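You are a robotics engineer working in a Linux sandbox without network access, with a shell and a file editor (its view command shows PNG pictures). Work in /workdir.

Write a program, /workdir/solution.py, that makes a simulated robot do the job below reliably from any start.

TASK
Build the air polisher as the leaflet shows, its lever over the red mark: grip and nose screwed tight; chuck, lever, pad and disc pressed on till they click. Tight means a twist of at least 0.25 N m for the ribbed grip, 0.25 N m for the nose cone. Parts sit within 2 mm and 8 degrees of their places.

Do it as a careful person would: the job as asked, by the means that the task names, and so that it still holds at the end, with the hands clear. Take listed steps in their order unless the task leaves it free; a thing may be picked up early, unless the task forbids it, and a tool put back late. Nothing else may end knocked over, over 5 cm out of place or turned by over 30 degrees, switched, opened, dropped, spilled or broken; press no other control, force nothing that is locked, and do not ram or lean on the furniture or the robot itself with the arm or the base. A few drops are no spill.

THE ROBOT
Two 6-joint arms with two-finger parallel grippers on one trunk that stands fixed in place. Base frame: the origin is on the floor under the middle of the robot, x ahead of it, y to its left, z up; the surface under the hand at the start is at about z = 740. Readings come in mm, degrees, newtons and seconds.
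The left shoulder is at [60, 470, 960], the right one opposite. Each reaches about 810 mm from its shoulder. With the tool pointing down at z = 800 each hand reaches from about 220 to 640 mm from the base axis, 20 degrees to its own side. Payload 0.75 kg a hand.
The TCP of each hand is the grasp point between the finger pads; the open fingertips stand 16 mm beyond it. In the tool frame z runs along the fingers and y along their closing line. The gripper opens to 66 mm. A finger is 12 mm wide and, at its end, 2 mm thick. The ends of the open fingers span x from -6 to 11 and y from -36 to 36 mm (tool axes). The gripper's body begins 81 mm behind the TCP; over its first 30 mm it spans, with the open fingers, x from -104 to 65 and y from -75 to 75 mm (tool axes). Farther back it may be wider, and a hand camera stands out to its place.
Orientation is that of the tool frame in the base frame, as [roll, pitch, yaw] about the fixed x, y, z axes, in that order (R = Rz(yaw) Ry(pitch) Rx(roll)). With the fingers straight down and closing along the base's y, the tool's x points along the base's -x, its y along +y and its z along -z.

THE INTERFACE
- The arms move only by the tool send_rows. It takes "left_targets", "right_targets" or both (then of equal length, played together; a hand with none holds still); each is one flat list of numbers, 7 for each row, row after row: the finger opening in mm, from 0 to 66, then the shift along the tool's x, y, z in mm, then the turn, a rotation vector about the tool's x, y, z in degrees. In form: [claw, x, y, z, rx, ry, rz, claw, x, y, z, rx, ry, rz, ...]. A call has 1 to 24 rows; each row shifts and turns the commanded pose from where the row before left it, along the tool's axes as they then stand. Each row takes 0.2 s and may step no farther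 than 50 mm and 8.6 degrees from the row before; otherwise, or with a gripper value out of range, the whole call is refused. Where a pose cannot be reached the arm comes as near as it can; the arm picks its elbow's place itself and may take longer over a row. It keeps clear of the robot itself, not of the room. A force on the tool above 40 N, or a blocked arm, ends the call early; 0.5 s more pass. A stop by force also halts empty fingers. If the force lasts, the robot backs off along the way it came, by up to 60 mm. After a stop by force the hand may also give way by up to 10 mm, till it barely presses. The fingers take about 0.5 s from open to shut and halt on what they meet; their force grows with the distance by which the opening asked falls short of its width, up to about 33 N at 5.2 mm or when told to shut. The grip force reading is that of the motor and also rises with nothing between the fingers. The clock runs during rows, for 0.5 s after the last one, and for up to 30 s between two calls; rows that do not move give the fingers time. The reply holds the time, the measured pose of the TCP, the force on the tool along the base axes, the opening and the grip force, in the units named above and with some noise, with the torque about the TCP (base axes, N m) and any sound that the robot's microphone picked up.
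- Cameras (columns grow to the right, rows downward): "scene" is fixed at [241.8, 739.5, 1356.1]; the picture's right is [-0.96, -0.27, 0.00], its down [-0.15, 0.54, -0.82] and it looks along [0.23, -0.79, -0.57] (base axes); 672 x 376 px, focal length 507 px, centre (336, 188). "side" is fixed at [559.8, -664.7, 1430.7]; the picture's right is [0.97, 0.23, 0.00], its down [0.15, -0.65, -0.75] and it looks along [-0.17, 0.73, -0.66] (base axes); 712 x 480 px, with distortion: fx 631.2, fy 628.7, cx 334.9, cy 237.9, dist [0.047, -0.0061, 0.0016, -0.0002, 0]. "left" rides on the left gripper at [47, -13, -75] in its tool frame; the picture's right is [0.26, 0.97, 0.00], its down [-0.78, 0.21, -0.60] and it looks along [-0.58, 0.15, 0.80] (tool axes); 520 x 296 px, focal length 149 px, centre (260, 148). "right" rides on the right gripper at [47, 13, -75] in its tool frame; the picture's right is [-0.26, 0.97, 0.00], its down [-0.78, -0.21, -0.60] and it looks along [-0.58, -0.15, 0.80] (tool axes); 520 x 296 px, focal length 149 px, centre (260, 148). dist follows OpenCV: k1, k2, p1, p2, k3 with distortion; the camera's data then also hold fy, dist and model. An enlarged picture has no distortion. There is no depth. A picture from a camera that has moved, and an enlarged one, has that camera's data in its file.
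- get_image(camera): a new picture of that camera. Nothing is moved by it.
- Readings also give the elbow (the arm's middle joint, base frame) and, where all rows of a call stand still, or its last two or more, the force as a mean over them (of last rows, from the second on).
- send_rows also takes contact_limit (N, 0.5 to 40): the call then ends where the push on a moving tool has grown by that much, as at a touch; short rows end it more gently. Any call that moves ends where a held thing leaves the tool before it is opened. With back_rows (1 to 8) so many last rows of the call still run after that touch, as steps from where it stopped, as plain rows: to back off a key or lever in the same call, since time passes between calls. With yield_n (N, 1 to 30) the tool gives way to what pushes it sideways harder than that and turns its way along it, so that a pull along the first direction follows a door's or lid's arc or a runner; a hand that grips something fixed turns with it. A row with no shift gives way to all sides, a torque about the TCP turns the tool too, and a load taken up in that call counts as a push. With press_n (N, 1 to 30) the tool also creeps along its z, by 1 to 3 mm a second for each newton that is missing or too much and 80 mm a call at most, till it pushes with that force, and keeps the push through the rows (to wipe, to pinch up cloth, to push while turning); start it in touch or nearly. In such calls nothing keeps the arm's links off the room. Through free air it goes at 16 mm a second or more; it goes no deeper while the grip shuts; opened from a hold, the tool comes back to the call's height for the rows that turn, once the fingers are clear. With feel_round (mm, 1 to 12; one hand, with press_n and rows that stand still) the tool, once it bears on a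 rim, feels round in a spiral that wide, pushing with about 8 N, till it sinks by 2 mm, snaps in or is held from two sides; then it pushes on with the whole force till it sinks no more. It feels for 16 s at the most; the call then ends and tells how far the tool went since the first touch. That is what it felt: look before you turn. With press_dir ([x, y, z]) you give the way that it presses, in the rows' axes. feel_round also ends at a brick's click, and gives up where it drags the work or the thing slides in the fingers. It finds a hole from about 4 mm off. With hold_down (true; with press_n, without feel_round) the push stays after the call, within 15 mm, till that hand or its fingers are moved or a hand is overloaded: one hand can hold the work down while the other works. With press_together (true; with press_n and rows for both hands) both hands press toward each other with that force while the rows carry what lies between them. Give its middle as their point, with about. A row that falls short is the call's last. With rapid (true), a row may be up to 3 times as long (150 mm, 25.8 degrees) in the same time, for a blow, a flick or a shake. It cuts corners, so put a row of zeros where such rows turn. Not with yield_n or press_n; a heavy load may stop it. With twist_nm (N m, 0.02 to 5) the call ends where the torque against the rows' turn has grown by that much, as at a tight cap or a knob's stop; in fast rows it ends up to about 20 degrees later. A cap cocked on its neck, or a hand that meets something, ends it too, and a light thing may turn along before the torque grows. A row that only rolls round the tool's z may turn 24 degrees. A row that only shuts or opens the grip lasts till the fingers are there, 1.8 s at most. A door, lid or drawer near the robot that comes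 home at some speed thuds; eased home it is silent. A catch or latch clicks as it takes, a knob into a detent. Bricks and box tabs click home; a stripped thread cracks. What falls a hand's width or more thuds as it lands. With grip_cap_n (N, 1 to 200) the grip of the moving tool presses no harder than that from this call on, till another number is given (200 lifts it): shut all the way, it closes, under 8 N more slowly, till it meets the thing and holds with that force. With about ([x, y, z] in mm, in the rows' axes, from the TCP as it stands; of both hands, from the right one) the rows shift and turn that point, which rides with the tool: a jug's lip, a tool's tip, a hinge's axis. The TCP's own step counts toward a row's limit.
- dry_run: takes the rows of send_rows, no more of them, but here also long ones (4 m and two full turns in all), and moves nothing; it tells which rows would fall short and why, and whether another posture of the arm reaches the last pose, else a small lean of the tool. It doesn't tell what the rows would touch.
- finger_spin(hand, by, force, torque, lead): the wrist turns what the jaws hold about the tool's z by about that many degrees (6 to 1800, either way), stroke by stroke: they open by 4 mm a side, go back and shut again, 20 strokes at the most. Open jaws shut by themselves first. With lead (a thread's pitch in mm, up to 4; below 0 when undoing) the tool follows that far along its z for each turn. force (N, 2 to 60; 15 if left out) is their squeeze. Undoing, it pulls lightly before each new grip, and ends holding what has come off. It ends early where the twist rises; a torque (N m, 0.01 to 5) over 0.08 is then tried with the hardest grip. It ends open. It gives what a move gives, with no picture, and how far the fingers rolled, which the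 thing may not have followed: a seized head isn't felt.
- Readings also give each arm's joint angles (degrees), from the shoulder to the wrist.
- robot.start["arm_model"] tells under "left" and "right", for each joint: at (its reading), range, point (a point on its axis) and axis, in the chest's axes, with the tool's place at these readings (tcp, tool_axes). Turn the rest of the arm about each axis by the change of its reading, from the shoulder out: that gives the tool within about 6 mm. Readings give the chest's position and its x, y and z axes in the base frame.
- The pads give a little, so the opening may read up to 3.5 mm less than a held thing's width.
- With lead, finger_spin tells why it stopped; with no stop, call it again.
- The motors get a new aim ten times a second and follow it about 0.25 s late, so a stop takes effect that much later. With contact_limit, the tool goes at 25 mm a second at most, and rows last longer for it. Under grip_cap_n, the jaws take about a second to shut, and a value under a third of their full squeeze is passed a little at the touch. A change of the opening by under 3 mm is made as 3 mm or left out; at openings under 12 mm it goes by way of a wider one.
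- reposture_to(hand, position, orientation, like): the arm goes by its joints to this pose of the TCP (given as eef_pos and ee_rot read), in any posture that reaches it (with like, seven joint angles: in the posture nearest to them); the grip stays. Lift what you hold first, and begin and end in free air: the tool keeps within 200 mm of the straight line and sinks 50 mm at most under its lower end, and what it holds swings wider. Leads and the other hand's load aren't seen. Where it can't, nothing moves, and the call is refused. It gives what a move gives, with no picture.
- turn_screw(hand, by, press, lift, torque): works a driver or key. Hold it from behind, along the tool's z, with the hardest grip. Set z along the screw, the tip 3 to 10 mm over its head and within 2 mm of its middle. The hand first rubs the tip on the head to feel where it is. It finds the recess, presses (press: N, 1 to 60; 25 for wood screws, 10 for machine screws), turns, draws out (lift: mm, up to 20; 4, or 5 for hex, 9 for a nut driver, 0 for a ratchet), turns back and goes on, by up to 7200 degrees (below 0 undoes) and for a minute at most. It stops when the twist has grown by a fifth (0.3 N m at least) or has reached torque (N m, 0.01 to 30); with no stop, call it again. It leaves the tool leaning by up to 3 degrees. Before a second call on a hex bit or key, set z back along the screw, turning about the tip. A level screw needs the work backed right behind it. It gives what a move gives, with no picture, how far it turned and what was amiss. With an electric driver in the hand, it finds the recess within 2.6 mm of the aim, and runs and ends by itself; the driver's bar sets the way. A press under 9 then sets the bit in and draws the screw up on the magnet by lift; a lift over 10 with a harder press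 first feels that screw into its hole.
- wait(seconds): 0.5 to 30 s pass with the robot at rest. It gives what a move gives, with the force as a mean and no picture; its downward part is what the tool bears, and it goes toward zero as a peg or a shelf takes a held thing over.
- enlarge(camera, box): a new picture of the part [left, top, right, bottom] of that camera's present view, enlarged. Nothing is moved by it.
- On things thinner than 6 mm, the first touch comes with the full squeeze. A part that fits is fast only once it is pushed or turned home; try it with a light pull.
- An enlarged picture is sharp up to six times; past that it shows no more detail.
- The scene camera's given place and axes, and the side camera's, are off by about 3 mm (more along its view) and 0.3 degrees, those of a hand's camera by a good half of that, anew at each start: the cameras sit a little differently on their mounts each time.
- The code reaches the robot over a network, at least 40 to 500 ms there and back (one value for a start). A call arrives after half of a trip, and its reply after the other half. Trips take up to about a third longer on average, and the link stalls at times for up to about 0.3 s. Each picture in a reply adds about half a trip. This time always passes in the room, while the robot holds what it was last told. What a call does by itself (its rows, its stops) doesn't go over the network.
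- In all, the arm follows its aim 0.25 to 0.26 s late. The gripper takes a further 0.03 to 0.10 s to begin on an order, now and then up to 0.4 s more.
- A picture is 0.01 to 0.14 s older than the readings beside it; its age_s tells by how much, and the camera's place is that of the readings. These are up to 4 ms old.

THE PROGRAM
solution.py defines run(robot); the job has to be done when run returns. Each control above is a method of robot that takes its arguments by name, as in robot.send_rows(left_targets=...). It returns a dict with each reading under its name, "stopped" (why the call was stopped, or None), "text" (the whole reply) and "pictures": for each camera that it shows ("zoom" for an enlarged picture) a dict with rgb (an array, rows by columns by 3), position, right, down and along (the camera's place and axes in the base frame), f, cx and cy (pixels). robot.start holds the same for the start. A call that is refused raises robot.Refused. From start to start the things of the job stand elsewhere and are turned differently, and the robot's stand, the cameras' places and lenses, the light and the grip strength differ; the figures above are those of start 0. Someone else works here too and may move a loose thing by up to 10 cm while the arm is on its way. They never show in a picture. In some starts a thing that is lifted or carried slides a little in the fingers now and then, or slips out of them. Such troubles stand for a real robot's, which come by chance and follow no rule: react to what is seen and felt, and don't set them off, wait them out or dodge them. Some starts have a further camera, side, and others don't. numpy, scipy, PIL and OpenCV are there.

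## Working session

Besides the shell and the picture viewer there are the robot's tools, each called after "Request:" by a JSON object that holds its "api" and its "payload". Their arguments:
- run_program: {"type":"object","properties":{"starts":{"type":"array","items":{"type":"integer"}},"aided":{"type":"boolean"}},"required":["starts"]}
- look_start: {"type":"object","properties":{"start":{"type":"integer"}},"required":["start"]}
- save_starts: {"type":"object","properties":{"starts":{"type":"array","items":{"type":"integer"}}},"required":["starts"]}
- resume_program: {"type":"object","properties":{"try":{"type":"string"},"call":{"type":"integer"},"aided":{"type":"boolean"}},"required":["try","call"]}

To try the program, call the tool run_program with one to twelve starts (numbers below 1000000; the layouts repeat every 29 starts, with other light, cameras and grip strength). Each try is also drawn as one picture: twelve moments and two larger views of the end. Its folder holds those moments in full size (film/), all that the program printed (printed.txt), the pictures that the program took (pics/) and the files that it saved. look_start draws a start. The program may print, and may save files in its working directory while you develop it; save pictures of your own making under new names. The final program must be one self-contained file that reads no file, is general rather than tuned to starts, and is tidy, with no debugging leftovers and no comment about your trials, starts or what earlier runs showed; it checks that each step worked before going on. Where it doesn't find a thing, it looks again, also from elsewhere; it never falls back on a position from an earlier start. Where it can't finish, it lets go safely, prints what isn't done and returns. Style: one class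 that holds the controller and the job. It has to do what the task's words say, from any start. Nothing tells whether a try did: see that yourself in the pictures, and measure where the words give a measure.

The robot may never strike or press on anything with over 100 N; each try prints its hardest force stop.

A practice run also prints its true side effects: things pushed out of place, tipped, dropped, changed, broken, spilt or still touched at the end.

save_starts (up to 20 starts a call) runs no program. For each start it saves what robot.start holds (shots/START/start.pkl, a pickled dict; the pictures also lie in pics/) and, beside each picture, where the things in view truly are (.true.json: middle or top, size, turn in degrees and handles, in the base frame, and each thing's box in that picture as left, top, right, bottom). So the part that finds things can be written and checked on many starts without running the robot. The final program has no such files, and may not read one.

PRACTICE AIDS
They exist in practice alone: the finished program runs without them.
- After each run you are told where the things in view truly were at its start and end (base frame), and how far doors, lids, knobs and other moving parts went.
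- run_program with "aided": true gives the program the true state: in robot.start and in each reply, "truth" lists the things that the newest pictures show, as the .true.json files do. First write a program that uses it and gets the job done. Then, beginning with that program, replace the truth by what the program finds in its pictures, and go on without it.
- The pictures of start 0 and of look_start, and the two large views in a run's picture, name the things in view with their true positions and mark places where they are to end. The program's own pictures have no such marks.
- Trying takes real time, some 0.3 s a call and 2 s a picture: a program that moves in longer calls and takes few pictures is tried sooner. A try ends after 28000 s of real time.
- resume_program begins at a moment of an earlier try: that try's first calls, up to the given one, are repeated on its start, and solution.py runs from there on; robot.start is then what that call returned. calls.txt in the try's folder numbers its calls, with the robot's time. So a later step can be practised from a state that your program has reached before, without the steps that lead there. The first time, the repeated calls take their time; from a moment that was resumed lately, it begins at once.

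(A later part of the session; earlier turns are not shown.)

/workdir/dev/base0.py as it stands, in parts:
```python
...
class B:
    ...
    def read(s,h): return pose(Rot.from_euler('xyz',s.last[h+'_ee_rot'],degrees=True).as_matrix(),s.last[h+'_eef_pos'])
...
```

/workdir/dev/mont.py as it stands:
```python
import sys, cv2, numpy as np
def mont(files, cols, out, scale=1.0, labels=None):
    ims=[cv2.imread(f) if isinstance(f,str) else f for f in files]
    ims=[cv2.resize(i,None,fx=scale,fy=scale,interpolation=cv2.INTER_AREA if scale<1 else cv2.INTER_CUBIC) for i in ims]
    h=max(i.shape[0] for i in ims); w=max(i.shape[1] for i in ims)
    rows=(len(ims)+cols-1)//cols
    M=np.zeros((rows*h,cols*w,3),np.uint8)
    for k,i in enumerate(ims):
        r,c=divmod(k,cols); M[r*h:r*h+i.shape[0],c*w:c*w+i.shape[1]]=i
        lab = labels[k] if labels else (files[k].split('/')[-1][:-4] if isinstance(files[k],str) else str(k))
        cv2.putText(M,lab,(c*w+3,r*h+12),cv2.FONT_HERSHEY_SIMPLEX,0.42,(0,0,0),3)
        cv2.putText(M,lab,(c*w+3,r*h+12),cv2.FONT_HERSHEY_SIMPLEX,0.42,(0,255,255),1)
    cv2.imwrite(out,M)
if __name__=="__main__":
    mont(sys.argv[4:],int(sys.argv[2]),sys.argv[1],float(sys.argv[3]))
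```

View /workdir/dev/m1.png

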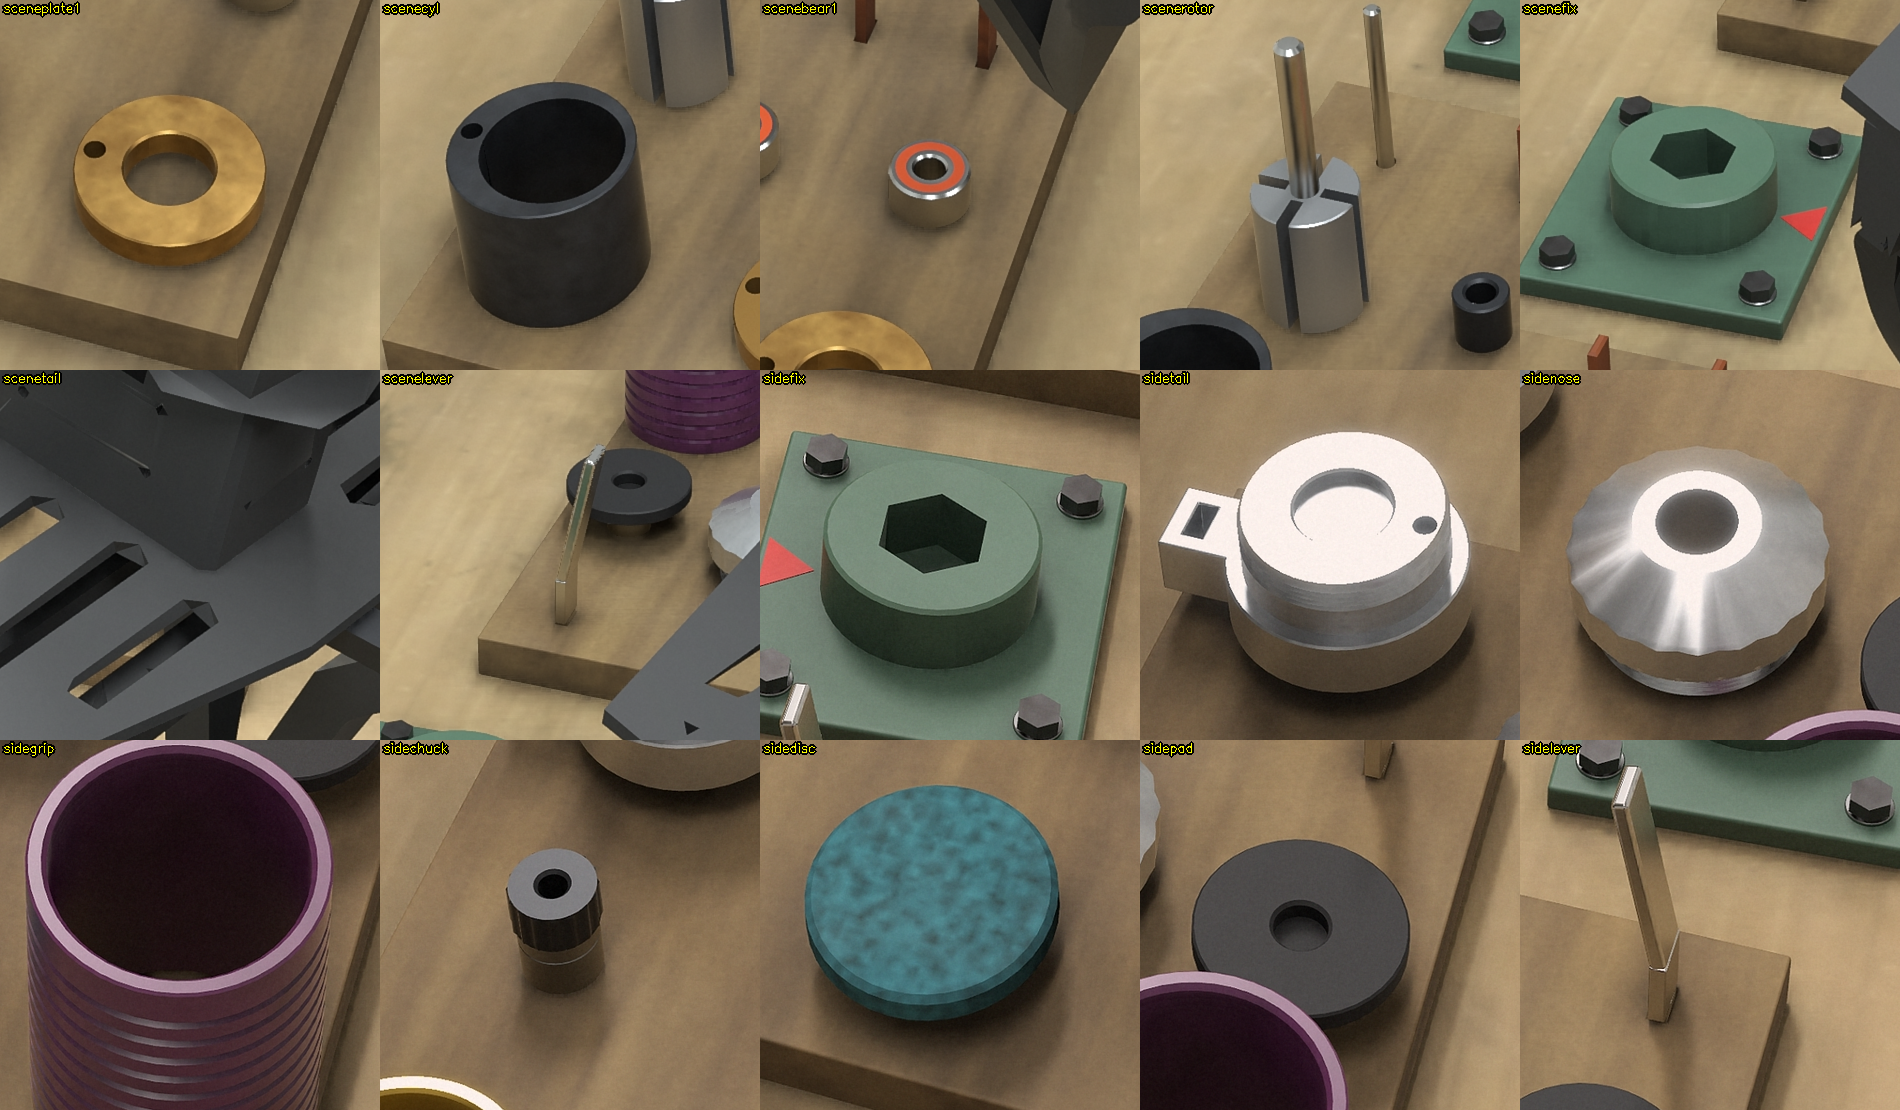

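```bash
mkdir -p /workdir/src; cd /workdir; cat > src/a_geom.py <<'EOF'
"""Builds the air polisher with two soft arms.

Every part has an edge model. The models are fitted to the camera pictures, which gives the true
places of hands and parts; the arms are then steered by those places, not by their own readings.
Units are mm, N and radians, unless a name or a comment says degrees.
"""
from types import SimpleNamespace

import cv2
import numpy as np
from scipy.spatial import ConvexHull
from scipy.spatial.transform import Rotation

DEG = np.pi / 180
UP = np.array([0.0, 0.0, 1.0])


# ---------------------------------------------------------------- poses

def turn(vector):
    return cv2.Rodrigues(np.asarray(vector, float))[0]


def turn_of(matrix):
    return Rotation.from_matrix(matrix[:3, :3]).as_rotvec()


def pose(position=(0, 0, 0), rotation=None, yaw=0.0):
    matrix = np.eye(4)
    matrix[:3, :3] = turn(UP * yaw) if rotation is None else rotation
    matrix[:3, 3] = position
    return matrix


def inverse(matrix):
    return pose(-matrix[:3, :3].T @ matrix[:3, 3], matrix[:3, :3].T)


def carry(matrix, points):
    return np.asarray(points, float) @ matrix[:3, :3].T + matrix[:3, 3]


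def step_of(twist):
    return pose(twist[:3], turn(twist[3:]))


def twist_between(first, second):
    """The shift and turn that lead from one pose to the other, along the axes of the first."""
    relative = inverse(first) @ second
    return np.concatenate([relative[:3, 3], turn_of(relative)])


def shifted(matrix, shift):
    return pose(matrix[:3, 3] + shift, matrix[:3, :3])


def yaw_of(matrix):
    return np.arctan2(matrix[1, 0] - matrix[0, 1], matrix[0, 0] + matrix[1, 1])


def tilt_of(matrix):
    return np.arccos(np.clip(matrix[2, 2], -1, 1))


def wrap(angle, period=2 * np.pi):
    return (angle + period / 2) % period - period / 2


def heading(angle):
    return np.array([np.cos(angle), np.sin(angle), 0.0])


def leaning(azimuth, lean):
    """Tool axes with a level closing line and the fingers leaning out toward the azimuth."""
    along = heading(azimuth) * np.sin(lean) - UP * np.cos(lean)
    closing = heading(azimuth + np.pi / 2)
    return np.stack([np.cross(closing, along), closing, along], axis=1)


def spread(shift, angle):
    """A pose covariance from standard deviations in mm and degrees (one or three of each)."""
    sigma = np.concatenate([np.broadcast_to(shift, 3), np.broadcast_to(angle, 3) * DEG])
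    return np.diag(np.maximum(sigma, 1e-5) ** 2)


def unit(vectors):
    return vectors / np.maximum(np.linalg.norm(vectors, axis=-1, keepdims=True), 1e-9)


EOF
cat > src/b_shapes.py <<'EOF'
# ---------------------------------------------------------------- shapes

SPACING = 0.6


def piece(curves=(), flanks=(), bands=(), hulls=()):
    """Curves and flanks are looked for in pictures; bands and hulls hide what lies behind them."""
    return SimpleNamespace(curves=list(curves), flanks=list(flanks), bands=list(bands), hulls=list(hulls))


def arc(radius, z, outward=(0, 1), centre=(0, 0)):
    angle = np.linspace(0, 2 * np.pi, int(2 * np.pi * radius / SPACING), endpoint=False)
    radial = np.stack([np.cos(angle), np.sin(angle), 0 * angle], axis=1)
    return radial * radius + (*centre, z), np.cross(UP, radial), radial * outward[0] + UP * outward[1]


def segment(start, end, outward):
    start, end = np.asarray(start, float), np.asarray(end, float)
    count = max(2, int(np.linalg.norm(end - start) / SPACING))
    points = start + np.outer((np.arange(count) + 0.5) / count, end - start)
    return points, np.tile(unit(end - start), (count, 1)), np.tile(unit(np.asarray(outward, float)), (count, 1))


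def lathe(profile, plain=(), unseen=()):
    """A turned body from its (radius, z) corners, counter-clockwise.

    Corners listed in plain show no edge, and neither do the outlines that begin at those in unseen.
    """
    corners = np.array(profile, float)
    ahead = np.roll(corners, -1, axis=0)
    normals = unit((ahead - corners)[:, ::-1] * (1, -1))
    made = piece()
    for index, (corner, following) in enumerate(zip(corners, ahead)):
        if corner[0] > 0 and index not in plain:
            made.curves.append(arc(*corner, outward=unit(normals[index] + normals[index - 1])))
        if corner[0] > 0 or following[0] > 0:
            made.bands.append((*corner, *following))
        if normals[index, 0] > 0.5 and following[1] - corner[1] > 2 and index not in unseen:
            made.flanks.append((*corner, *following))
    return made


def block(corners, seen=lambda start, end: True):
    """A convex body from its corners; seen picks the edges that show."""
    hull = ConvexHull(np.array(corners, float))
    made = piece(hulls=[np.unique(hull.equations.round(6), axis=0)])
    for face, neighbours in enumerate(hull.neighbors):
        for slot, other in enumerate(neighbours):
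            normals = hull.equations[[face, other], :3]
            start, end = hull.points[np.delete(hull.simplices[face], slot)]
            if other > face and normals[0] @ normals[1] < 0.9 and seen(start, end):
                made.curves.append(segment(start, end, normals.sum(axis=0)))
    return made


def prism(outline, low, high, **options):
    return block([(x, y, z) for x, y in outline for z in (low, high)], **options)


def rectangle(x0, x1, y0, y1):
    return [(x0, y0), (x1, y0), (x1, y1), (x0, y1)]


def hexagon(flats, centre=(0, 0), start=0.0):
    return [centre + heading(start + k * np.pi / 3)[:2] * flats / np.sqrt(3) for k in range(6)]


def mark(outline, z, closed=True):
    """Lines drawn on a face that looks up."""
    pairs = list(zip(outline, [*outline[1:], outline[0]]))[:None if closed else -1]
    return piece([segment((*start, z), (*end, z), UP) for start, end in pairs])


def hole(radius, z, centre):
    return piece([arc(radius, z, centre=centre)])


def shape(*pieces):
    curves = [curve for each in pieces for curve in each.curves]
    columns = [np.concatenate([np.zeros((0, 3))] + [curve[k] for curve in curves]) for k in range(3)]
    return SimpleNamespace(
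        points=columns[0], tangents=columns[1], outward=columns[2],
        labels=np.repeat(np.arange(len(curves)), [len(curve[0]) for curve in curves]), curves=len(curves),
        flanks=[flank for each in pieces for flank in each.flanks],
        bands=np.array([band for each in pieces for band in each.bands]).reshape(-1, 4),
        hulls=[hull for each in pieces for hull in each.hulls])


def outline_of(form, eye):
    """Points, tangents, outward directions and curve numbers of all edges, for an eye in the shape's frame."""
    found = [(form.points, form.tangents, form.outward, form.labels)]
    for index, (r0, z0, r1, z1) in enumerate(form.flanks):
        slope = (r1 - r0) / (z1 - z0)
        cosine = (r0 + slope * (eye[2] - z0)) / max(np.hypot(*eye[:2]), 1e-6)
        for side in (-1, 1) if abs(cosine) < 1 else ():
            radial = heading(np.arctan2(eye[1], eye[0]) + side * np.arccos(cosine))
            line = segment(radial * r0 + UP * z0, radial * r1 + UP * z1, radial - UP * slope)
            found.append((*line, np.full(len(line[0]), form.curves + index)))
    return [np.concatenate(column) for column in zip(*found)]


def hides(form, points, eye):
    """Whether the shape lies between each point and the eye (all in the shape's frame)."""
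    rays = eye - points
    hidden = np.zeros(len(points), bool)
    with np.errstate(all="ignore"):
        for planes in form.hulls:
            rate = rays @ planes[:, :3].T
            reach = -(points @ planes[:, :3].T + planes[:, 3]) / rate
            enter = np.where(rate < 0, reach, 0).max(axis=1)
            hidden |= np.maximum(enter, 0) < np.minimum(np.where(rate >= 0, reach, 1).min(axis=1), 1)
        if len(form.bands):
            flat = (rays[:, :2] ** 2).sum(axis=1)
            lead = (rays[:, :2] * points[:, :2]).sum(axis=1)
            square = (points[:, :2] ** 2).sum(axis=1)
            near = np.flatnonzero(square - lead ** 2 / flat < form.bands[:, 0].max() ** 2)
            flat, lead, square, z, climb = (each[near, None] for each in (flat, lead, square, points[:, 2], rays[:, 2]))
            r0, z0, r1, z1 = form.bands.T
            slope = (r1 - r0) / np.where(z1 == z0, 1, z1 - z0)
            radius = r0 + slope * (z - z0)
            a, b, c = flat - (slope * climb) ** 2, lead - radius * slope * climb, square - radius ** 2
            t = (z0 - z) / climb
            span = np.sqrt(square + 2 * t * lead + t * t * flat)
            hit = (z1 == z0) & (t > 0) & (t < 1) & ((span - r0) * (span - r1) <= 0)
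            for sign in (-1, 1):
                t = (-b + sign * np.sqrt(b * b - a * c)) / a
                hit |= (z1 != z0) & (t > 0) & (t < 1) & ((z + t * climb - z0) * (z + t * climb - z1) <= 0)
            hidden[near] |= hit.any(axis=1)
    return hidden


EOF
cat > src/d_sight.py <<'EOF'
# ---------------------------------------------------------------- fitting shapes to pictures

BINS = 8


def frame(name, local, parent=None, form=None, cov=None):
    """A rigid thing: its pose in its parent, how well that is known, and its shape if it has one."""
    return SimpleNamespace(name=name, local=local, parent=parent, form=form, cov=cov)


def world(thing):
    return thing.local if thing.parent is None else world(thing.parent) @ thing.local


def lineage(thing):
    return [] if thing is None else [thing] + lineage(thing.parent)


def view_of(picture, camera):
    """A picture made ready for fitting: colour gradients, and edge strength by direction."""
    image = cv2.GaussianBlur(np.asarray(picture["rgb"], np.float32), (0, 0), 0.9)
    gx, gy = (cv2.Sobel(image, cv2.CV_32F, *order, scale=0.125) for order in ((1, 0), (0, 1)))
    xx, yy, xy = ((a * b).mean(axis=2) for a, b in ((gx, gx), (gy, gy), (gx, gy)))
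    floor = 0.7 + 1.5 * np.sqrt(np.median(xx + yy)) + 0.012 * cv2.blur(image.mean(axis=2), (7, 7))
    tensor = np.dstack([xx - yy, 2 * xy]) / (floor ** 2)[..., None]
    return SimpleNamespace(camera=camera, f=float(picture["f"]), rgb=picture["rgb"], gx=gx, gy=gy, floor=floor,
                           centre=np.array([picture["cx"], picture["cy"]]) - 0.5, size=np.array(image.shape[1::-1]),
                           tensor=tensor, maps={})


def edge_maps(view, blur):
    """For each direction, how near each pixel is to an edge of that direction."""
    if blur not in view.maps:
        layers = []
        for angle in np.arange(BINS) * 2 * np.pi / BINS:
            along = view.tensor @ np.float32([np.cos(angle), np.sin(angle)])
            power = np.maximum(2.5 * along - 1.5 * np.linalg.norm(view.tensor, axis=2), 0)
            layer = cv2.GaussianBlur(1 - 1 / np.sqrt(1 + 0.5 * power), (0, 0), blur)
            layers.append(layer - cv2.GaussianBlur(layer, (0, 0), 2 * blur + 3))
        view.maps[blur] = np.pad(np.array(layers) * np.hypot(1, blur / 1.5), ((0, 0), (1, 1), (1, 1)))
    return view.maps[blur]


def project(view, points):
    local = carry(inverse(world(view.camera)), points)
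    return local[..., :2] / np.maximum(local[..., 2:], 1e-3) * view.f + view.centre, local[..., 2]


def ray_of(view, pixels):
    camera = world(view.camera)
    flat = (np.asarray(pixels, float) - view.centre) / view.f
    return camera[:3, 3], flat @ camera[:3, :2].T + camera[:3, 2]


def visible_edges(view, things, covers, pitch=4.0, margin=0):
    """Samples, about pitch pixels apart, of those edges of the things that the view should show."""
    eye = world(view.camera)[:3, 3]
    samples = []
    for thing in things:
        place = world(thing)
        points, tangents, outward, labels = outline_of(thing.form, carry(inverse(place), eye))
        pixels, depth = project(view, carry(place, points))
        length = np.linalg.norm(project(view, carry(place, points + tangents * SPACING))[0] - pixels, axis=1)
        keep = (depth > 20) & (pixels > 2 - margin).all(axis=1) & (pixels < view.size - 3 + margin).all(axis=1)
        keep &= np.diff(np.floor(np.cumsum(np.minimum(length, pitch)) / pitch), prepend=0) > 0
        keep = np.flatnonzero(keep)
        lifted = carry(place, points + 0.25 * outward)
        for cover in [thing] + [each for each in covers if each is not thing]:
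            if len(keep):
                back = inverse(world(cover))
                keep = keep[~hides(cover.form, carry(back, lifted[keep]), carry(back, eye))]
        if len(keep):
            samples.append(SimpleNamespace(view=view, thing=thing, points=points[keep], tangents=tangents[keep],
                                           labels=labels[keep]))
    return samples


def linearise(sample, free):
    """Pixels, edge normals, depths, and how the pixels move with each free frame's twist."""
    view, place = sample.view, world(sample.thing)
    camera = world(view.camera)
    points = carry(place, sample.points)
    pixels, depth = project(view, points)
    flat = (pixels - view.centre) / view.f
    gain = (camera[:3, :2].T[None] - flat[:, :, None] * camera[:3, 2]) * (view.f / depth)[:, None, None]
    along = unit(np.einsum("nij,nj->ni", gain, sample.tangents @ place[:3, :3].T))
    jacobian = np.zeros((len(points), 2, 6 * len(free)))
    carried, seeing = lineage(sample.thing), lineage(view.camera)
    for index, thing in enumerate(free):
        sign = any(thing is each for each in carried) - any(thing is each for each in seeing)
        if sign:
            axes = world(thing)
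            local = gain @ axes[:3, :3]
            jacobian[:, :, 6 * index:6 * index + 3] = sign * local
            jacobian[:, :, 6 * index + 3:6 * index + 6] = sign * np.cross(carry(inverse(axes), points)[:, None], local)
    return pixels, along[:, ::-1] * (1, -1), depth, jacobian


def nearest_edges(view, pixels, normals, reach):
    """Along each normal: the offset of the likeliest edge in the picture and its strength (0 to 1)."""
    offsets = np.arange(-np.ceil(reach * 2 + 1.5), np.ceil(reach * 2 + 1.5) + 0.1, 0.5)
    tangents = normals[:, ::-1] * (1, -1)
    gx = gy = 0
    for slide in (-1.2, 1.2):
        spots = (pixels + slide * tangents)[:, None] + offsets[:, None] * normals[:, None]
        u, v = np.float32(spots[..., 0]), np.float32(spots[..., 1])
        gx = gx + 0.5 * cv2.remap(view.gx, u, v, cv2.INTER_CUBIC)
        gy = gy + 0.5 * cv2.remap(view.gy, u, v, cv2.INTER_CUBIC)
    across = ((gx * normals[:, :1, None] + gy * normals[:, 1:, None]) ** 2).mean(axis=2)
    along = ((gx * tangents[:, :1, None] + gy * tangents[:, 1:, None]) ** 2).mean(axis=2)
    floor = cv2.remap(view.floor, u, v, cv2.INTER_LINEAR, borderMode=cv2.BORDER_REPLICATE)
    strength = 1 - 1 / np.sqrt(1 + 0.5 * np.maximum(across - 4 * along, 0) / floor ** 2)
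    size = np.sqrt(across)
    before, middle, after = size[:, :-2], size[:, 1:-1], size[:, 2:]
    peak = (middle > before) & (middle >= after)
    exact = offsets[1:-1] + 0.25 * (before - after) / np.minimum(before - 2 * middle + after, -1e-9)
    strength = np.where(peak, strength[:, 1:-1], 0)
    best = np.argmax(strength * size[:, 1:-1] ** 0.25 * np.exp(-0.5 * (exact / reach) ** 2), axis=1)
    rows = np.arange(len(best))
    return np.where(strength[rows, best] > 0, exact[rows, best], 0), strength[rows, best]


def joint_prior(free):
    prior = np.zeros((6 * len(free), 6 * len(free)))
    for index, thing in enumerate(free):
        prior[6 * index:6 * index + 6, 6 * index:6 * index + 6] = thing.cov
    return prior


def nudge(free, twists):
    for thing, twist in zip(free, np.reshape(twists, (-1, 6))):
        thing.local = thing.local @ step_of(twist)


def edge_noise(view, depth):
    """Pixels by which one sample may be off; neighbours err together, which the factor allows for."""
    return 2.5 * np.hypot(0.35, 0.1 * view.f / depth)


def refine(samples, free, priors, reaches):
    """Gauss-Newton on the free frames, from their priors and the edges; gives the joint covariance."""
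    stiffness = np.linalg.inv(joint_prior(free))
    for reach in reaches:
        offset = np.concatenate([twist_between(prior, thing.local) for prior, thing in zip(priors, free)])
        rows = [(np.zeros((0, len(offset))), np.zeros(0), np.zeros(0), np.zeros(0))]
        for sample in samples:
            pixels, normals, depth, jacobian = linearise(sample, free)
            width = np.maximum(reach, 0.2 * sample.view.f / np.median(depth))
            gap, strength = nearest_edges(sample.view, pixels, normals, width)
            rows.append((np.einsum("ni,nij->nj", normals, jacobian), gap,
                         strength / edge_noise(sample.view, depth) ** 2, np.full(len(gap), width)))
        slope, gap, trust, width = (np.concatenate(column) for column in zip(*rows))
        change = np.zeros(len(offset))
        for _ in range(3):
            weight = trust / (1 + ((gap - slope @ change) / (0.9 * width)) ** 2) ** 2
            normal = stiffness + slope.T @ (slope * weight[:, None])
            change = np.linalg.solve(normal, slope.T @ (weight * gap) - stiffness @ offset)
        nudge(free, change)
    return np.linalg.inv(normal)


def agreement(samples):
    """Per sample: how well an edge in the picture bears it out (0 to 1)."""
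    scores = [np.zeros(0)]
    for sample in samples:
        pixels, normals, depth, _ = linearise(sample, [])
        width = max(1.0, 0.3 * sample.view.f / np.median(depth))
        gap, strength = nearest_edges(sample.view, pixels, normals, width)
        scores.append(strength * np.exp(-0.5 * (gap / width) ** 2))
    return np.concatenate(scores)


def search(samples, free, tries=3):
    """Moves the free frames to where the samples of one view fit best, within their uncertainty."""
    view = samples[0].view
    pixels, normals, _, jacobian = (np.concatenate(column) for column in zip(*(linearise(s, free) for s in samples)))
    every = slice(None, None, len(pixels) // 350 + 1)
    pixels, normals, jacobian = pixels[every], normals[every], jacobian[every]
    bins = np.rint(np.arctan2(normals[:, 1], normals[:, 0]) / np.pi * BINS).astype(int) % BINS
    root = np.linalg.cholesky(joint_prior(free))
    moves = (jacobian @ root).reshape(2 * len(pixels), -1)
    _, sizes, modes = np.linalg.svd(moves / np.sqrt(len(pixels)), full_matrices=False)
    modes, sizes = modes[sizes > 0.4], sizes[sizes > 0.4]
    if not len(sizes):
        return
    moves = np.float32(moves @ modes.T)
    chance = np.random.default_rng(0)

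    def merit(guesses, blur):
        spots = (np.float32(guesses) @ moves.T).reshape(len(guesses), -1, 2) + np.float32(pixels + 1.5)
        u, v = (np.clip(spots[..., k], 0, view.size[k] + 1).astype(np.int32) for k in (0, 1))
        return edge_maps(view, blur)[bins, v, u].mean(axis=1) - 0.002 * (guesses ** 2).sum(axis=1)

    blur = float(np.clip(np.rint(max(sizes[0] / 8, sizes[min(2, len(sizes) - 1)] / 3)), 2, 5))
    guesses = chance.standard_normal((5000, len(sizes))) * np.where(sizes > 0.5 * sizes[0], 1.6, 1.0)
    guesses[0] = 0
    guesses = guesses[np.argsort(-merit(guesses, blur))]
    priors, results = [thing.local for thing in free], []
    for _ in range(tries):
        best = guesses[0]
        guesses = guesses[np.linalg.norm((guesses - best) * sizes, axis=1) > 2.5 * blur]
        for level in (blur, blur, 2.0, 2.0, 1.0, 1.0):
            crowd = best + chance.standard_normal((300, len(sizes))) * np.minimum(0.8 * level / sizes, 0.8)
            crowd[0] = best
            best = crowd[np.argsort(-merit(crowd, level))[:8]].mean(axis=0)
        nudge(free, root @ modes.T @ best)
        refine(samples, free, priors, (3, 2, 1.5, 1))
        offset = np.concatenate([twist_between(prior, thing.local) for prior, thing in zip(priors, free)])
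        doubt = 0.002 * (np.linalg.solve(root, offset) ** 2).sum()
        results.append((agreement(samples).mean() - doubt, [thing.local for thing in free]))
        for thing, prior in zip(free, priors):
            thing.local = prior
        if not len(guesses):
            break
    for thing, local in zip(free, max(results, key=lambda result: result[0])[1]):
        thing.local = local


EOF
cat > dev/meas.py <<'EOF'
import pickle,sys,numpy as np
st,log=pickle.load(open('runs/005_start0/log.pkl','rb'))
Z={(l[1],l[3]):l[2] for l in log if l[0]=='zoom' and l[1] in('scene','side')}
def ray(cam,n,u,v,cell):
    p=Z[cam,n]; h,w=p['rgb'].shape[:2]; r,c=divmod(cell,5)
    u=u-380*c+w//2-190+.5; v=v-370*r+h//2-185+.5
    return p['position'],p['along']+p['right']*(u-p['cx'])/p['f']+p['down']*(v-p['cy'])/p['f']
def at(cam,n,cell,z,*uv):
    for u,v in uv:
        o,d=ray(cam,n,u,v,cell); print(cam,n,z,(u,v),(o+d*(z-o[2])/d[2]).round(1))
def hgt(cam,n,cell,z,lo,hi):
    o,d=ray(cam,n,*lo,cell); P=o+d*(z-o[2])/d[2]; o,d=ray(cam,n,*hi,cell)
    t=np.linalg.lstsq(np.stack([d[:2]],1),(P-o)[:2],rcond=None)[0][0]; print('height',n,(o+d*t)[2]-z)
hgt('scene','fix',4,740,(1780,338),(1781,325))
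at('scene','fix',4,746,(1781,325),(1520,282),(1617,97),(1862,135),(1780,217),(1828,206),(1812,241))
hgt('scene','fix',4,746,(1688,253),(1688,210))
at('scene','fix',4,762,(1610,158),(1777,160),(1650,160),(1667,133),(1708,128),(1735,150),(1719,176),(1677,180))
at('scene','fix',4,752,(1757,283),(1557,247),(1826,139),(1635,105),(1741,283),(1774,283))
at('side','tail',8,788,(1238,510),(1448,508),(1291,508),(1395,508),(1424,525),(1413,525),(1437,525))
at('side','tail',8,772,(1225,555),(1470,555),(1159,542),(1189,489),(1238,498),(1182,532),(1199,502),(1220,506),(1204,537))
hgt('side','tail',8,758,(1164,588),(1159,542))
at('side','nose',9,786,(1632,520),(1762,520),(1656,521),(1738,521))
at('side','chuck',11,786,(508,884),(600,884),(533,884),(571,884))
hgt('side','chuck',11,756,(562,994),(555,919))
at('side','disc',12,768,(806,897),(1058,897))
at('side','pad',13,772,(1192,925),(1410,925),(1269,925),(1332,925))
at('side','lever',14,756,(1649,1019),(1665,1021),(1678,988))
hgt('side','lever',14,756,(1657,1020),(1657,970))
at('side','lever',14,815,(1613,806),(1630,810),(1644,768),(1628,765))
at('scene','lever',6,815,(583,462),(594,463),(604,447))
at('scene','lever',6,756,(556,622),(568,624),(576,606))
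at('scene','rotor',3,796,(1250,190),(1361,190),(1284,223),(1296,225),(1301,203),(1290,203))
at('scene','cyl',1,796,(447,152),(637,148),(479,150),(626,150),(471,131))
at('scene','plate1',0,764,(74,170),(266,170),(121,168),(217,168),(95,149),(84,149),(106,149))
at('scene','plate1',0,756,(238,339))
at('scene','cyl',1,756,(383,340))
at('scene','rotor',3,756,(1337,82))
at('scene','bear1',2,756,(1078,108))
at('side','lever',14,756,(1790,957))
at('scene','lever',6,756,(479,638))
hgt('scene','lever',6,740,(479,672),(479,638))
EOF
python3 dev/meas.py
```

```text
height fix 5.2634885701783105
scene fix 746 (1781, 325) [459.4  46.9 746. ]
scene fix 746 (1520, 282) [544.9  49.4 746. ]
scene fix 746 (1617, 97) [548.7 -53.6 746. ]
scene fix 746 (1862, 135) [461.9 -55.5 746. ]
scene fix 746 (1780, 217) [475.5  -5.  746. ]
scene fix 746 (1828, 206) [462.1 -14.9 746. ]
scene fix 746 (1812, 241) [462.    4.1 746. ]
height fix 17.393562967703588
scene fix 762 (1610, 158) [ 5.316e+02 -1.000e-01  7.620e+02]
scene fix 762 (1777, 160) [479.  -13.9 762. ]
scene fix 762 (1650, 160) [518.7  -2.7 762. ]
scene fix 762 (1667, 133) [518.1 -18.2 762. ]
scene fix 762 (1708, 128) [506.  -24.5 762. ]
scene fix 762 (1735, 150) [493.8 -15.4 762. ]
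scene fix 762 (1719, 176) [ 4.945e+02 -6.000e-01  7.620e+02]
scene fix 762 (1677, 180) [506.9   5.1 762. ]
scene fix 752 (1757, 283) [470.4  36.3 752. ]
scene fix 752 (1557, 247) [536.9  36.5 752. ]
scene fix 752 (1826, 139) [470.7 -42.2 752. ]
scene fix 752 (1635, 105) [538.3 -43.1 752. ]
scene fix 752 (1741, 283) [475.2  37.7 752. ]
scene fix 752 (1774, 283) [465.3  34.8 752. ]
side tail 788 (1238, 510) [ 319.4 -116.6  788. ]
side tail 788 (1448, 508) [ 366.  -105.1  788. ]
side tail 788 (1291, 508) [ 331.1 -113.3  788. ]
side tail 788 (1395, 508) [ 354.2 -107.8  788. ]
side tail 788 (1424, 525) [ 362.2 -111.3  788. ]
side tail 788 (1413, 525) [ 359.7 -111.9  788. ]
side tail 788 (1437, 525) [ 365.1 -110.7  788. ]
side tail 772 (1225, 555) [ 315.  -117.1  772. ]
side tail 772 (1470, 555) [ 370.3 -104.1  772. ]
side tail 772 (1159, 542) [ 298.8 -116.7  772. ]
side tail 772 (1189, 489) [300.1 -99.3 772. ]
side tail 772 (1238, 498) [312.2 -99.4 772. ]
side tail 772 (1182, 532) [ 303.  -112.5  772. ]
side tail 772 (1199, 502) [ 303.7 -102.7  772. ]
side tail 772 (1220, 506) [ 308.9 -102.7  772. ]
side tail 772 (1204, 537) [ 308.5 -112.9  772. ]
height tail 15.936087840929645
side nose 786 (1632, 520) [ 405.8 -166.3  786. ]
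side nose 786 (1762, 520) [ 433.1 -159.9  786. ]
side nose 786 (1656, 521) [ 410.9 -165.4  786. ]
side nose 786 (1738, 521) [ 428.1 -161.4  786. ]
side chuck 786 (508, 884) [ 329.4 -194.   786. ]
side chuck 786 (600, 884) [ 348.5 -189.5  786. ]
side chuck 786 (533, 884) [ 334.6 -192.8  786. ]
side chuck 786 (571, 884) [ 342.5 -190.9  786. ]
height chuck 25.896563636611972
side disc 768 (806, 897) [ 375.9 -261.6  768. ]
side disc 768 (1058, 897) [ 425.2 -250.1  768. ]
side pad 772 (1192, 925) [ 459.9 -181.8  772. ]
side pad 772 (1410, 925) [ 504.9 -171.2  772. ]
side pad 772 (1269, 925) [ 475.8 -178.   772. ]
side pad 772 (1332, 925) [ 488.8 -175.   772. ]
side lever 756 (1649, 1019) [ 486.5 -120.9  756. ]
side lever 756 (1665, 1021) [ 490.1 -120.6  756. ]
side lever 756 (1678, 988) [ 491.3 -110.5  756. ]
height lever 17.371238484827245
side lever 815 (1613, 806) [ 474.5 -112.3  815. ]
side lever 815 (1630, 810) [ 478.3 -112.6  815. ]
side lever 815 (1644, 768) [479.  -99.7 815. ]
side lever 815 (1628, 765) [475.4 -99.7 815. ]
scene lever 815 (583, 462) [ 496.9 -128.4  815. ]
scene lever 815 (594, 463) [ 493.1 -128.8  815. ]
scene lever 815 (604, 447) [ 492.7 -140.2  815. ]
scene lever 756 (556, 622) [ 503.1 -114.6  756. ]
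scene lever 756 (568, 624) [ 498.7 -114.6  756. ]
scene lever 756 (576, 606) [ 499.2 -126.4  756. ]
scene rotor 796 (1250, 190) [552.1 175.  796. ]
scene rotor 796 (1361, 190) [522.8 166.6 796. ]
scene rotor 796 (1284, 223) [537.8 184.7 796. ]
scene rotor 796 (1296, 225) [534.3 184.6 796. ]
scene rotor 796 (1301, 203) [536.5 176.  796. ]
scene rotor 796 (1290, 203) [539.4 176.8 796. ]
scene cyl 796 (447, 152) [564.1 252.7 796. ]
scene cyl 796 (637, 148) [518.  238.1 796. ]
scene cyl 796 (479, 150) [556.6 249.8 796. ]
scene cyl 796 (626, 150) [520.5 239.5 796. ]
scene cyl 796 (471, 131) [561.6 244.2 796. ]
scene plate1 764 (74, 170) [413.  255.8 764. ]
scene plate1 764 (266, 170) [367.  242.7 764. ]
scene plate1 764 (121, 168) [401.9 252.  764. ]
scene plate1 764 (217, 168) [378.9 245.4 764. ]
scene plate1 764 (95, 149) [410.  247.9 764. ]
scene plate1 764 (84, 149) [412.6 248.7 764. ]
scene plate1 764 (106, 149) [407.3 247.2 764. ]
scene plate1 756 (238, 339) [361.8 287.6 756. ]
scene cyl 756 (383, 340) [572.6 282.9 756. ]
scene rotor 756 (1337, 82) [568.9  81.6 756. ]
scene bear1 756 (1078, 108) [355.7 129.  756. ]
side lever 756 (1790, 957) [514.7 -95.7 756. ]
scene lever 756 (479, 638) [526.3 -97.5 756. ]
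height lever 14.579247779535194
```

```bash
cd /workdir; cat > dev/lay.py <<'EOF'
import json,glob,numpy as np,pickle
from scipy.optimize import least_squares
D=[]
for s in range(20):
    D.append({i:t for i,t in enumerate(pickle.load(open(f'shots/{s}/start.pkl','rb')).get('truth',None) or json.load(open(f'shots/{s}/pics/000_side.true.json'))['things'])})
D=[d for d in D if len(d)==16]; print(len(D))
for ids,ref in (([2,3,4,5,6,7,8,9,10,11,12,13],8),([0,1,14,15],15)):
    def res(x):
        L=x[:2*len(ids)].reshape(-1,2); P=x[2*len(ids):].reshape(-1,3); r=[]
        for d,p in zip(D,P):
            c,s=np.cos(np.radians(p[2])),np.sin(np.radians(p[2]))
            r+=list((L@np.array([[c,s],[-s,c]])+p[:2]-np.array([d[i]['centre'][:2] for i in ids])).ravel())+[p[2]-d[ref]['yaw']-90]
        return np.array(r+list(L[ids.index(ref)]*100))
    x=least_squares(res,np.concatenate([np.zeros(2*len(ids))]+[[*d[ref]['centre'][:2],d[ref]['yaw']+90] for d in D])).x
    for i,l in zip(ids,x[:2*len(ids)].reshape(-1,2)): print(D[0][i]['name'],l.round(2))
    print(np.std(res(x)))
j=json.load(open('runs/001_start0/pics/010_zoom.json'))
def at(u,v,z):
    d=np.array(j['along'])+np.array(j['right'])*(u-j['cx'])/j['f']+np.array(j['down'])*(v-j['cy'])/j['f']; o=np.array(j['position']); return (o+d*(z-o[2])/d[2])[:2]
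n=at(414,164,786); a=np.radians(-4.2); R=np.array([[np.cos(a),np.sin(a)],[-np.sin(a),np.cos(a)]])
for nm,u,v,z in [('c',99,349,756),('c',520,461,756),('c',616,135,756),('chuck',244,179,782),('disc',327,328,767),('pad',529,225,772),('lever',563,157,756),('ring',178,310,764),('tail',300,61,788),('grip',483,299,832)]:
    print(nm,(R@(at(u,v,z)-n)).round(1))
EOF
python3 dev/lay.py
```

```text
20
locating pin [  3.82 -58.04]
ball bearing [-149.91    0.32]
end plate [-147.88   74.52]
ball bearing [-96.09   0.23]
end plate [-73.75  74.24]
motor cylinder [ 2.28 73.99]
rotor [0. 0.]
vane [-150.16  -57.64]
vane [-114.08  -57.73]
vane [-78.05 -57.72]
vane [-42.11 -57.88]
shaft spacer [-49.97   0.17]
0.26948355535919716
tail head [-83.27  40.06]
exhaust ring [-88.06 -99.77]
ribbed grip [ 63.96 -96.02]
nose cone [0. 0.]
0.22786402861196714
c [-116.7 -129.1]
c [  91.8 -124.4]
c [89.9 74.4]
chuck [-80.3 -31.9]
disc [-13.3 -92.1]
pad [63.6 -8.9]
lever [66.3 51.1]
ring [ -86.6 -102.4]
tail [-80.6  46.9]
grip [ 65.2 -96.9]
```

```bash
cd /workdir; cat > src/c_parts.py <<'EOF'
# ---------------------------------------------------------------- the kit

TABLE = 740.0
BOARD_TOP = 16.0


def upper(level):
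    return lambda start, end: max(start[2], end[2]) > level


def rotor_slots():
    lines = []
    for quarter in range(4):
        place = pose(yaw=quarter * np.pi / 2)
        slot = carry(place, [(14.6, -1.75, 0), (5.8, -1.75, 0), (5.8, 1.75, 0), (14.6, 1.75, 0)])[:, :2]
        lines.append(mark(list(slot), 39.0, closed=False))
        lines.append(piece([segment(*carry(place, [(14.9, y, 1), (14.9, y, 38.5)]), place[:3, 0]) for y in (-1.75, 1.75)]))
    return lines


def lever_bar(low, high, shift_low, shift_high, half, thick):
    return block([(shift + x, y, z) for shift, z in ((shift_low, low), (shift_high, high))
                  for x in (-thick, thick) for y in (-half, half)], lambda start, end: start[2] != end[2] or start[2] > 50)


BOLTS = [(x, y) for x in (-33, 33) for y in (-39, 39)]
SHAPES = {
    "board": shape(prism(rectangle(-105, 105, -101, 101), -BOARD_TOP, 0)),
    "fixture": shape(
        prism(rectangle(-43, 43, -51, 51), 0, 6, seen=upper(1)),
        lathe([(0, 6), (27, 6), (27, 23), (26, 24), (0, 24)]),
        mark(hexagon(25.0, start=np.pi / 6), 24), mark([(-28.5, 0), (-42, -9.5), (-42, 9.5)], 6),
        *[prism(hexagon(8.0, bolt, np.pi / 6), 7, 11.5, seen=upper(8)) for bolt in BOLTS]),
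    "tail": shape(
        lathe([(0, 0), (28, 0), (28, 16), (24, 16), (24, 30), (11.3, 30), (11.3, 26), (0, 26)]),
        prism(hexagon(24.0, start=np.pi / 6), -12, 0),
        prism(rectangle(-43, -26, -9, 9), 0, 16), mark(rectangle(-39.5, -34.5, -5, 5), 16), hole(2.7, 30, (20.5, 0))),
    "ring": shape(lathe([(25, 0), (28.5, 0), (28.5, 8), (25, 8)])),
    "pin": shape(lathe([(0, 0), (1.5, 0), (2.3, 1), (2.3, 69), (1.5, 70), (0, 70)], plain=(1, 2, 3))),
    "bearing": shape(lathe([(4.2, 0), (11, 0), (11, 11.3), (10.3, 12), (4.2, 12)], plain=(3,)),
                     hole(9.0, 12, (0, 0)), hole(5.8, 12, (0, 0))),
    "plate": shape(lathe([(11.5, 0), (24, 0), (24, 8), (11.5, 8)]), hole(2.7, 8, (20.5, 0))),
    "rotor": shape(lathe([(0, -11), (3, -11), (4, -10), (4, 0), (15, 0), (15, 39), (4, 39), (4, 89.5), (2.8, 91), (0, 91)],
                         plain=(1, 2, 3, 7)), *rotor_slots()),
    "cylinder": shape(lathe([(0, 0), (24, 0), (24, 40), (0, 40)]), hole(18.5, 40, (-1.5, 0)), hole(2.7, 40, (20.5, 0))),
    "vane": shape(prism(rectangle(-4.5, 4.5, -1.5, 1.5), 0, 39)),
    "spacer": shape(lathe([(4.3, 0), (8, 0), (8, 16), (4.3, 16)])),
    "grip": shape(lathe([(25, 0), (28.3, 0), (28.3, 76), (25, 76)])),
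    "nose": shape(lathe([(0, 0), (24.5, 0), (24.5, 9), (28.3, 9), (28.3, 17), (14, 30), (9, 30), (9, 20), (0, 20)], plain=(7,))),
    "lever": shape(lever_bar(-10, 0, 0, 0, 4.5, 2), lever_bar(0, 17, 0, 0, 6, 2), lever_bar(17, 59, 0, -8, 6, 2)),
    "chuck": shape(lathe([(0, 0), (9, 0), (9, 14), (10, 14), (10, 26), (4, 26), (4, 16), (0, 16)], plain=(7,))),
    "pad": shape(lathe([(0, -10), (3.5, -10), (3.5, 0), (8, 0), (8, 10), (23, 10), (23, 16), (6.5, 16), (6.5, 11), (0, 11)])),
    "disc": shape(lathe([(0, 0), (6, 0), (6, 4), (25, 4), (25, 10), (23.5, 12), (0, 12)])),
}

# Where the parts stand on their boards: shape, x, y, z of the shape's origin, and turn in degrees.
BOARDS = {
    "left": {
        "pin": ("pin", 77, -70, -12, 0), "rotor": ("rotor", 73, -12, 0, 0), "cylinder": ("cylinder", 75, 62, 0, 0),
        "lower bearing": ("bearing", -77, -12, 0, 0), "upper bearing": ("bearing", -23, -12, 0, 0),
        "spacer": ("spacer", 23, -12, 0, 0),
        "lower plate": ("plate", -75, 62, 0, 0), "upper plate": ("plate", -1, 62, 0, 0),
        **{f"vane {k + 1}": ("vane", -77 + 36 * k, -70, -11, -90) for k in range(4)},
    },
    "right": {
        "tail": ("tail", -63, 65, 2, 0), "ring": ("ring", -75, -75, 0, 0), "grip": ("grip", 77, -71, 0, 0),
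        "nose": ("nose", 13, 25, 0, 0), "chuck": ("chuck", -67, -7, 0, 0), "disc": ("disc", -1, -67, 0, 0),
        "pad": ("pad", 77, 17, 0, 0), "lever": ("lever", 79, 77, 0, 0),
    },
}


EOF
cat > dev/lib.py <<'EOF'
import sys,glob,pickle,time,os
sys.path.insert(0,'/workdir/dev')
exec(''.join(open(f).read() for f in sorted(glob.glob('/workdir/src/[a-d]_*.py'))))
from mont import mont
np.set_printoptions(precision=2,suppress=True,linewidth=200)
def campose(p):
    R=np.stack([p['right'],p['down'],p['along']],1); u,_,v=np.linalg.svd(R); return pose(p['position'],u@v)
def draw(view,things,covers,scale=2,pitch=4):
    im=cv2.resize(np.ascontiguousarray(view.rgb[...,::-1]),None,fx=scale,fy=scale,interpolation=cv2.INTER_CUBIC)
    for s in visible_edges(view,things,covers,pitch):
        px=linearise(s,[])[0]; a=agreement([s])
        for p,g in zip(px,a):
            cv2.circle(im,tuple(int(x) for x in np.rint((p+.5)*scale-.5)),1 if scale>1.5 else 0,(0,255,0) if g>0.3 else (255,0,255),-1)
    return im
EOF
cat > dev/bundle.py <<'EOF'
from lib import *
st,log=pickle.load(open('../runs/005_start0/log.pkl','rb'))
fix=frame('fixture',pose((497,0,TABLE)),form=SHAPES['fixture'],cov=spread((3,3,0),(0,0,1)))
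things=[fix]; boards={}
for h,(ref,xy,yaw) in dict(left=('rotor',(530,171),-1.7),right=('nose',(422,-163),-4.2)).items():
    T=pose((*xy,TABLE+BOARD_TOP),yaw=yaw*DEG)@pose((-BOARDS[h][ref][1],-BOARDS[h][ref][2],0))
    b=boards[h]=frame(h+' board',T,form=SHAPES['board'],cov=spread((.3,.3,0),(0,0,.3))); things.append(b)
    for n,(sh,x,y,z,a) in BOARDS[h].items(): things.append(frame(n,pose((x,y,z),yaw=a*DEG),b,SHAPES[sh],spread((.5,.5,0),(0,0,.5)))); things[-1].sh=sh
by={t.name:t for t in things}
groups=[]
for l in log:
    if l[0]=='move': last=l[3]
    if l[0]=='pic':
        cam=frame('cam',campose(l[2]),cov=spread(4,.4) if l[1] in('scene','side') else spread(8,4)); groups.append([l[1],cam,[],[],last,campose(l[2])])
        if l[1]!='side': groups[-1][2].append(view_of(l[2],cam)); groups[-1][3].append('full')
    if l[0]=='zoom':
        c=frame('z',inverse(groups[-1][5])@campose(l[2]),cam)
        groups[-1][2].append(view_of(l[2],c)); groups[-1][3].append(l[3])
ims=[]
for name,cam,views,tags,rd,T0 in groups:
    t=time.time()
    if name=='side': views.insert(0,views.pop(8)); tags.insert(0,tags.pop(8))
    search(visible_edges(views[0],things,things,margin=20),[cam])
    S=[s for v in views for s in visible_edges(v,things,things)]
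    refine(S,[cam],[T0],(4,3,2,1.5,1,1))
    print(name,tags[-1],(cam.local[:3,3]-T0[:3,3]),turn_of(cam.local[:3,:3]@T0[:3,:3].T)/DEG,round(agreement(S).mean(),2),round(time.time()-t,1))
for g in groups:
    for v in g[2]: v.maps={}; v.tensor=None
pickle.dump([g[1].local for g in groups],open('cams.pkl','wb'))
mont([draw(g[2][k],things,things,1.5) for g in (groups[2],groups[27],groups[29]) for k in (0,1)],2,'m1.png')
EOF
cd dev; python3 bundle.py
```

```text
scene lever [-5.32 -4.19  1.35] [ 0.37 -0.03 -0.18] 0.2 1.7
side lever [  4.96  -1.   -14.39] [0.59 0.08 0.14] 0.28 1.8
left plate1 [-6.88 -3.66  6.34] [-1.03 -0.08  3.07] 0.34 0.5
left plate1 [-5.27 -4.05  4.43] [-1.24 -0.67  2.85] 0.35 0.4
left plate1 [-5.59  2.17  5.23] [-0.02 -0.13  3.29] 0.41 0.4
left plate2 [-3.37 -3.4   6.64] [-0.91  0.17  2.77] 0.37 0.5
left plate2 [-1.24 -6.96  4.19] [-0.33 -0.39  3.1 ] 0.36 0.4
left plate2 [-1.33  0.55  4.75] [-0.07  0.51  2.99] 0.38 0.5
left cyl [-4.2  -4.7   3.91] [-0.81 -0.29  3.21] 0.4 0.4
left cyl [-1.46 -5.03  2.4 ] [-0.53 -0.73  2.73] 0.45 0.3
left cyl [-3.95 -1.06  4.19] [0.08 0.02 3.37] 0.32 0.5
left bear1 [-6.24 -4.2   5.3 ] [-1.01  0.19  3.09] 0.35 0.5
left bear1 [-5.09 -6.65  3.74] [-0.79 -0.45  3.1 ] 0.36 0.5
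left bear1 [-3.13 -0.19  5.94] [0.3  0.69 3.29] 0.41 0.5
left spacer [-2.95 -4.41  3.81] [-1.1   0.24  2.93] 0.37 0.5
left spacer [-1.32 -4.62  2.5 ] [-1.13 -0.44  2.88] 0.41 0.5
left spacer [-3.81 -2.09  2.98] [0.05 0.02 3.45] 0.36 0.5
left rotor [-3.27 -4.12  2.78] [-1.14  0.09  3.09] 0.41 0.4
left rotor [-2.63 -5.36  0.64] [-0.68 -0.99  2.85] 0.41 0.4
left rotor [-3.16 -1.74  2.73] [0.02 0.12 3.31] 0.29 0.5
left vane1 [-5.78 -3.4   4.32] [-1.27  0.41  2.98] 0.32 0.6
left vane1 [-5.12 -6.03  1.72] [-0.91 -0.63  3.05] 0.32 0.5
left vane1 [-3.4  -0.81  2.52] [-0.23  0.14  3.32] 0.37 0.6
left pin [-4.01 -3.79  0.87] [-1.4  -0.2   3.21] 0.35 0.5
left pin [-1.39 -4.83  1.84] [-0.97 -0.43  3.11] 0.38 0.4
left pin [-4.13 -2.44  3.12] [0.24 0.57 3.08] 0.17 0.5
left fix [-6.82 -3.53 -1.79] [-1.88 -0.88  3.57] 0.24 0.5
left fix [-3.41 -5.61 -0.81] [-0.89 -1.04  3.08] 0.26 0.5
left fix [-0.79  1.51 -7.01] [-2.43 -0.4   2.68] 0.27 0.4
right tail [ 2.95 -2.22 -9.  ] [-3.17 -2.3   3.63] 0.16 0.6
right tail [ 1.62  0.03 -5.83] [-3.09 -1.94  3.59] 0.22 0.5
right tail [10.01 -0.97  3.21] [-2.82  0.11  2.41] 0.17 0.6
right ring [ 2.31  1.99 -2.54] [-3.31 -0.25  3.05] 0.24 0.5
right ring [2.68 2.46 1.39] [-3.02  0.52  3.31] 0.3 0.5
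right ring [5.34 2.96 8.2 ] [-3.36  0.02  2.26] 0.18 0.5
right nose [-0.46  0.73 -8.06] [-3.85 -2.03  3.18] 0.17 0.6
right nose [ 2.71  0.9  -1.35] [-3.14 -0.59  3.12] 0.21 0.6
right nose [ 0.54 -0.68 -4.22] [-3.71 -2.14  2.67] 0.14 0.6
right grip [-5.6   1.23 -2.6 ] [-3.58 -1.08  2.38] 0.18 0.5
right grip [ 3.47  1.73 -0.41] [-3.4   0.98  2.64] 0.23 0.5
right grip [ 2.47  0.34 -3.06] [-4.16 -0.72  2.01] 0.31 0.3
right chuck [ 5.15  0.66 -3.37] [-3.24 -0.06  3.15] 0.18 0.5
right chuck [ 3.11  2.47 -0.81] [-3.15 -0.19  3.16] 0.2 0.5
right chuck [ 5.79 -1.23  8.39] [-2.65 -0.09  2.57] 0.16 0.6
right disc [ 3.35  0.67 -0.64] [-3.02  0.96  3.12] 0.16 0.6
right disc [ 6.14  1.88 -1.51] [-2.64  1.91  3.56] 0.23 0.5
right disc [4.75 3.31 7.48] [-3.03  0.85  1.35] 0.14 0.4
right pad [-0.11 -1.32 -3.19] [-3.28 -1.08  3.3 ] 0.19 0.5
right pad [2.33 0.36 0.12] [-3.42 -0.26  2.4 ] 0.23 0.5
right pad [  3.7   -2.5  -11.13] [-2.16 -1.09  1.46] 0.17 0.4
right lever [-1.93  1.75 -1.53] [-3.92 -1.29  2.74] 0.16 0.5
right lever [-1.65  1.7  -7.88] [-3.17 -2.29  2.61] 0.21 0.4
right lever [ 1.59  0.38 -4.61] [-3.91 -2.04  1.53] 0.21 0.5
```

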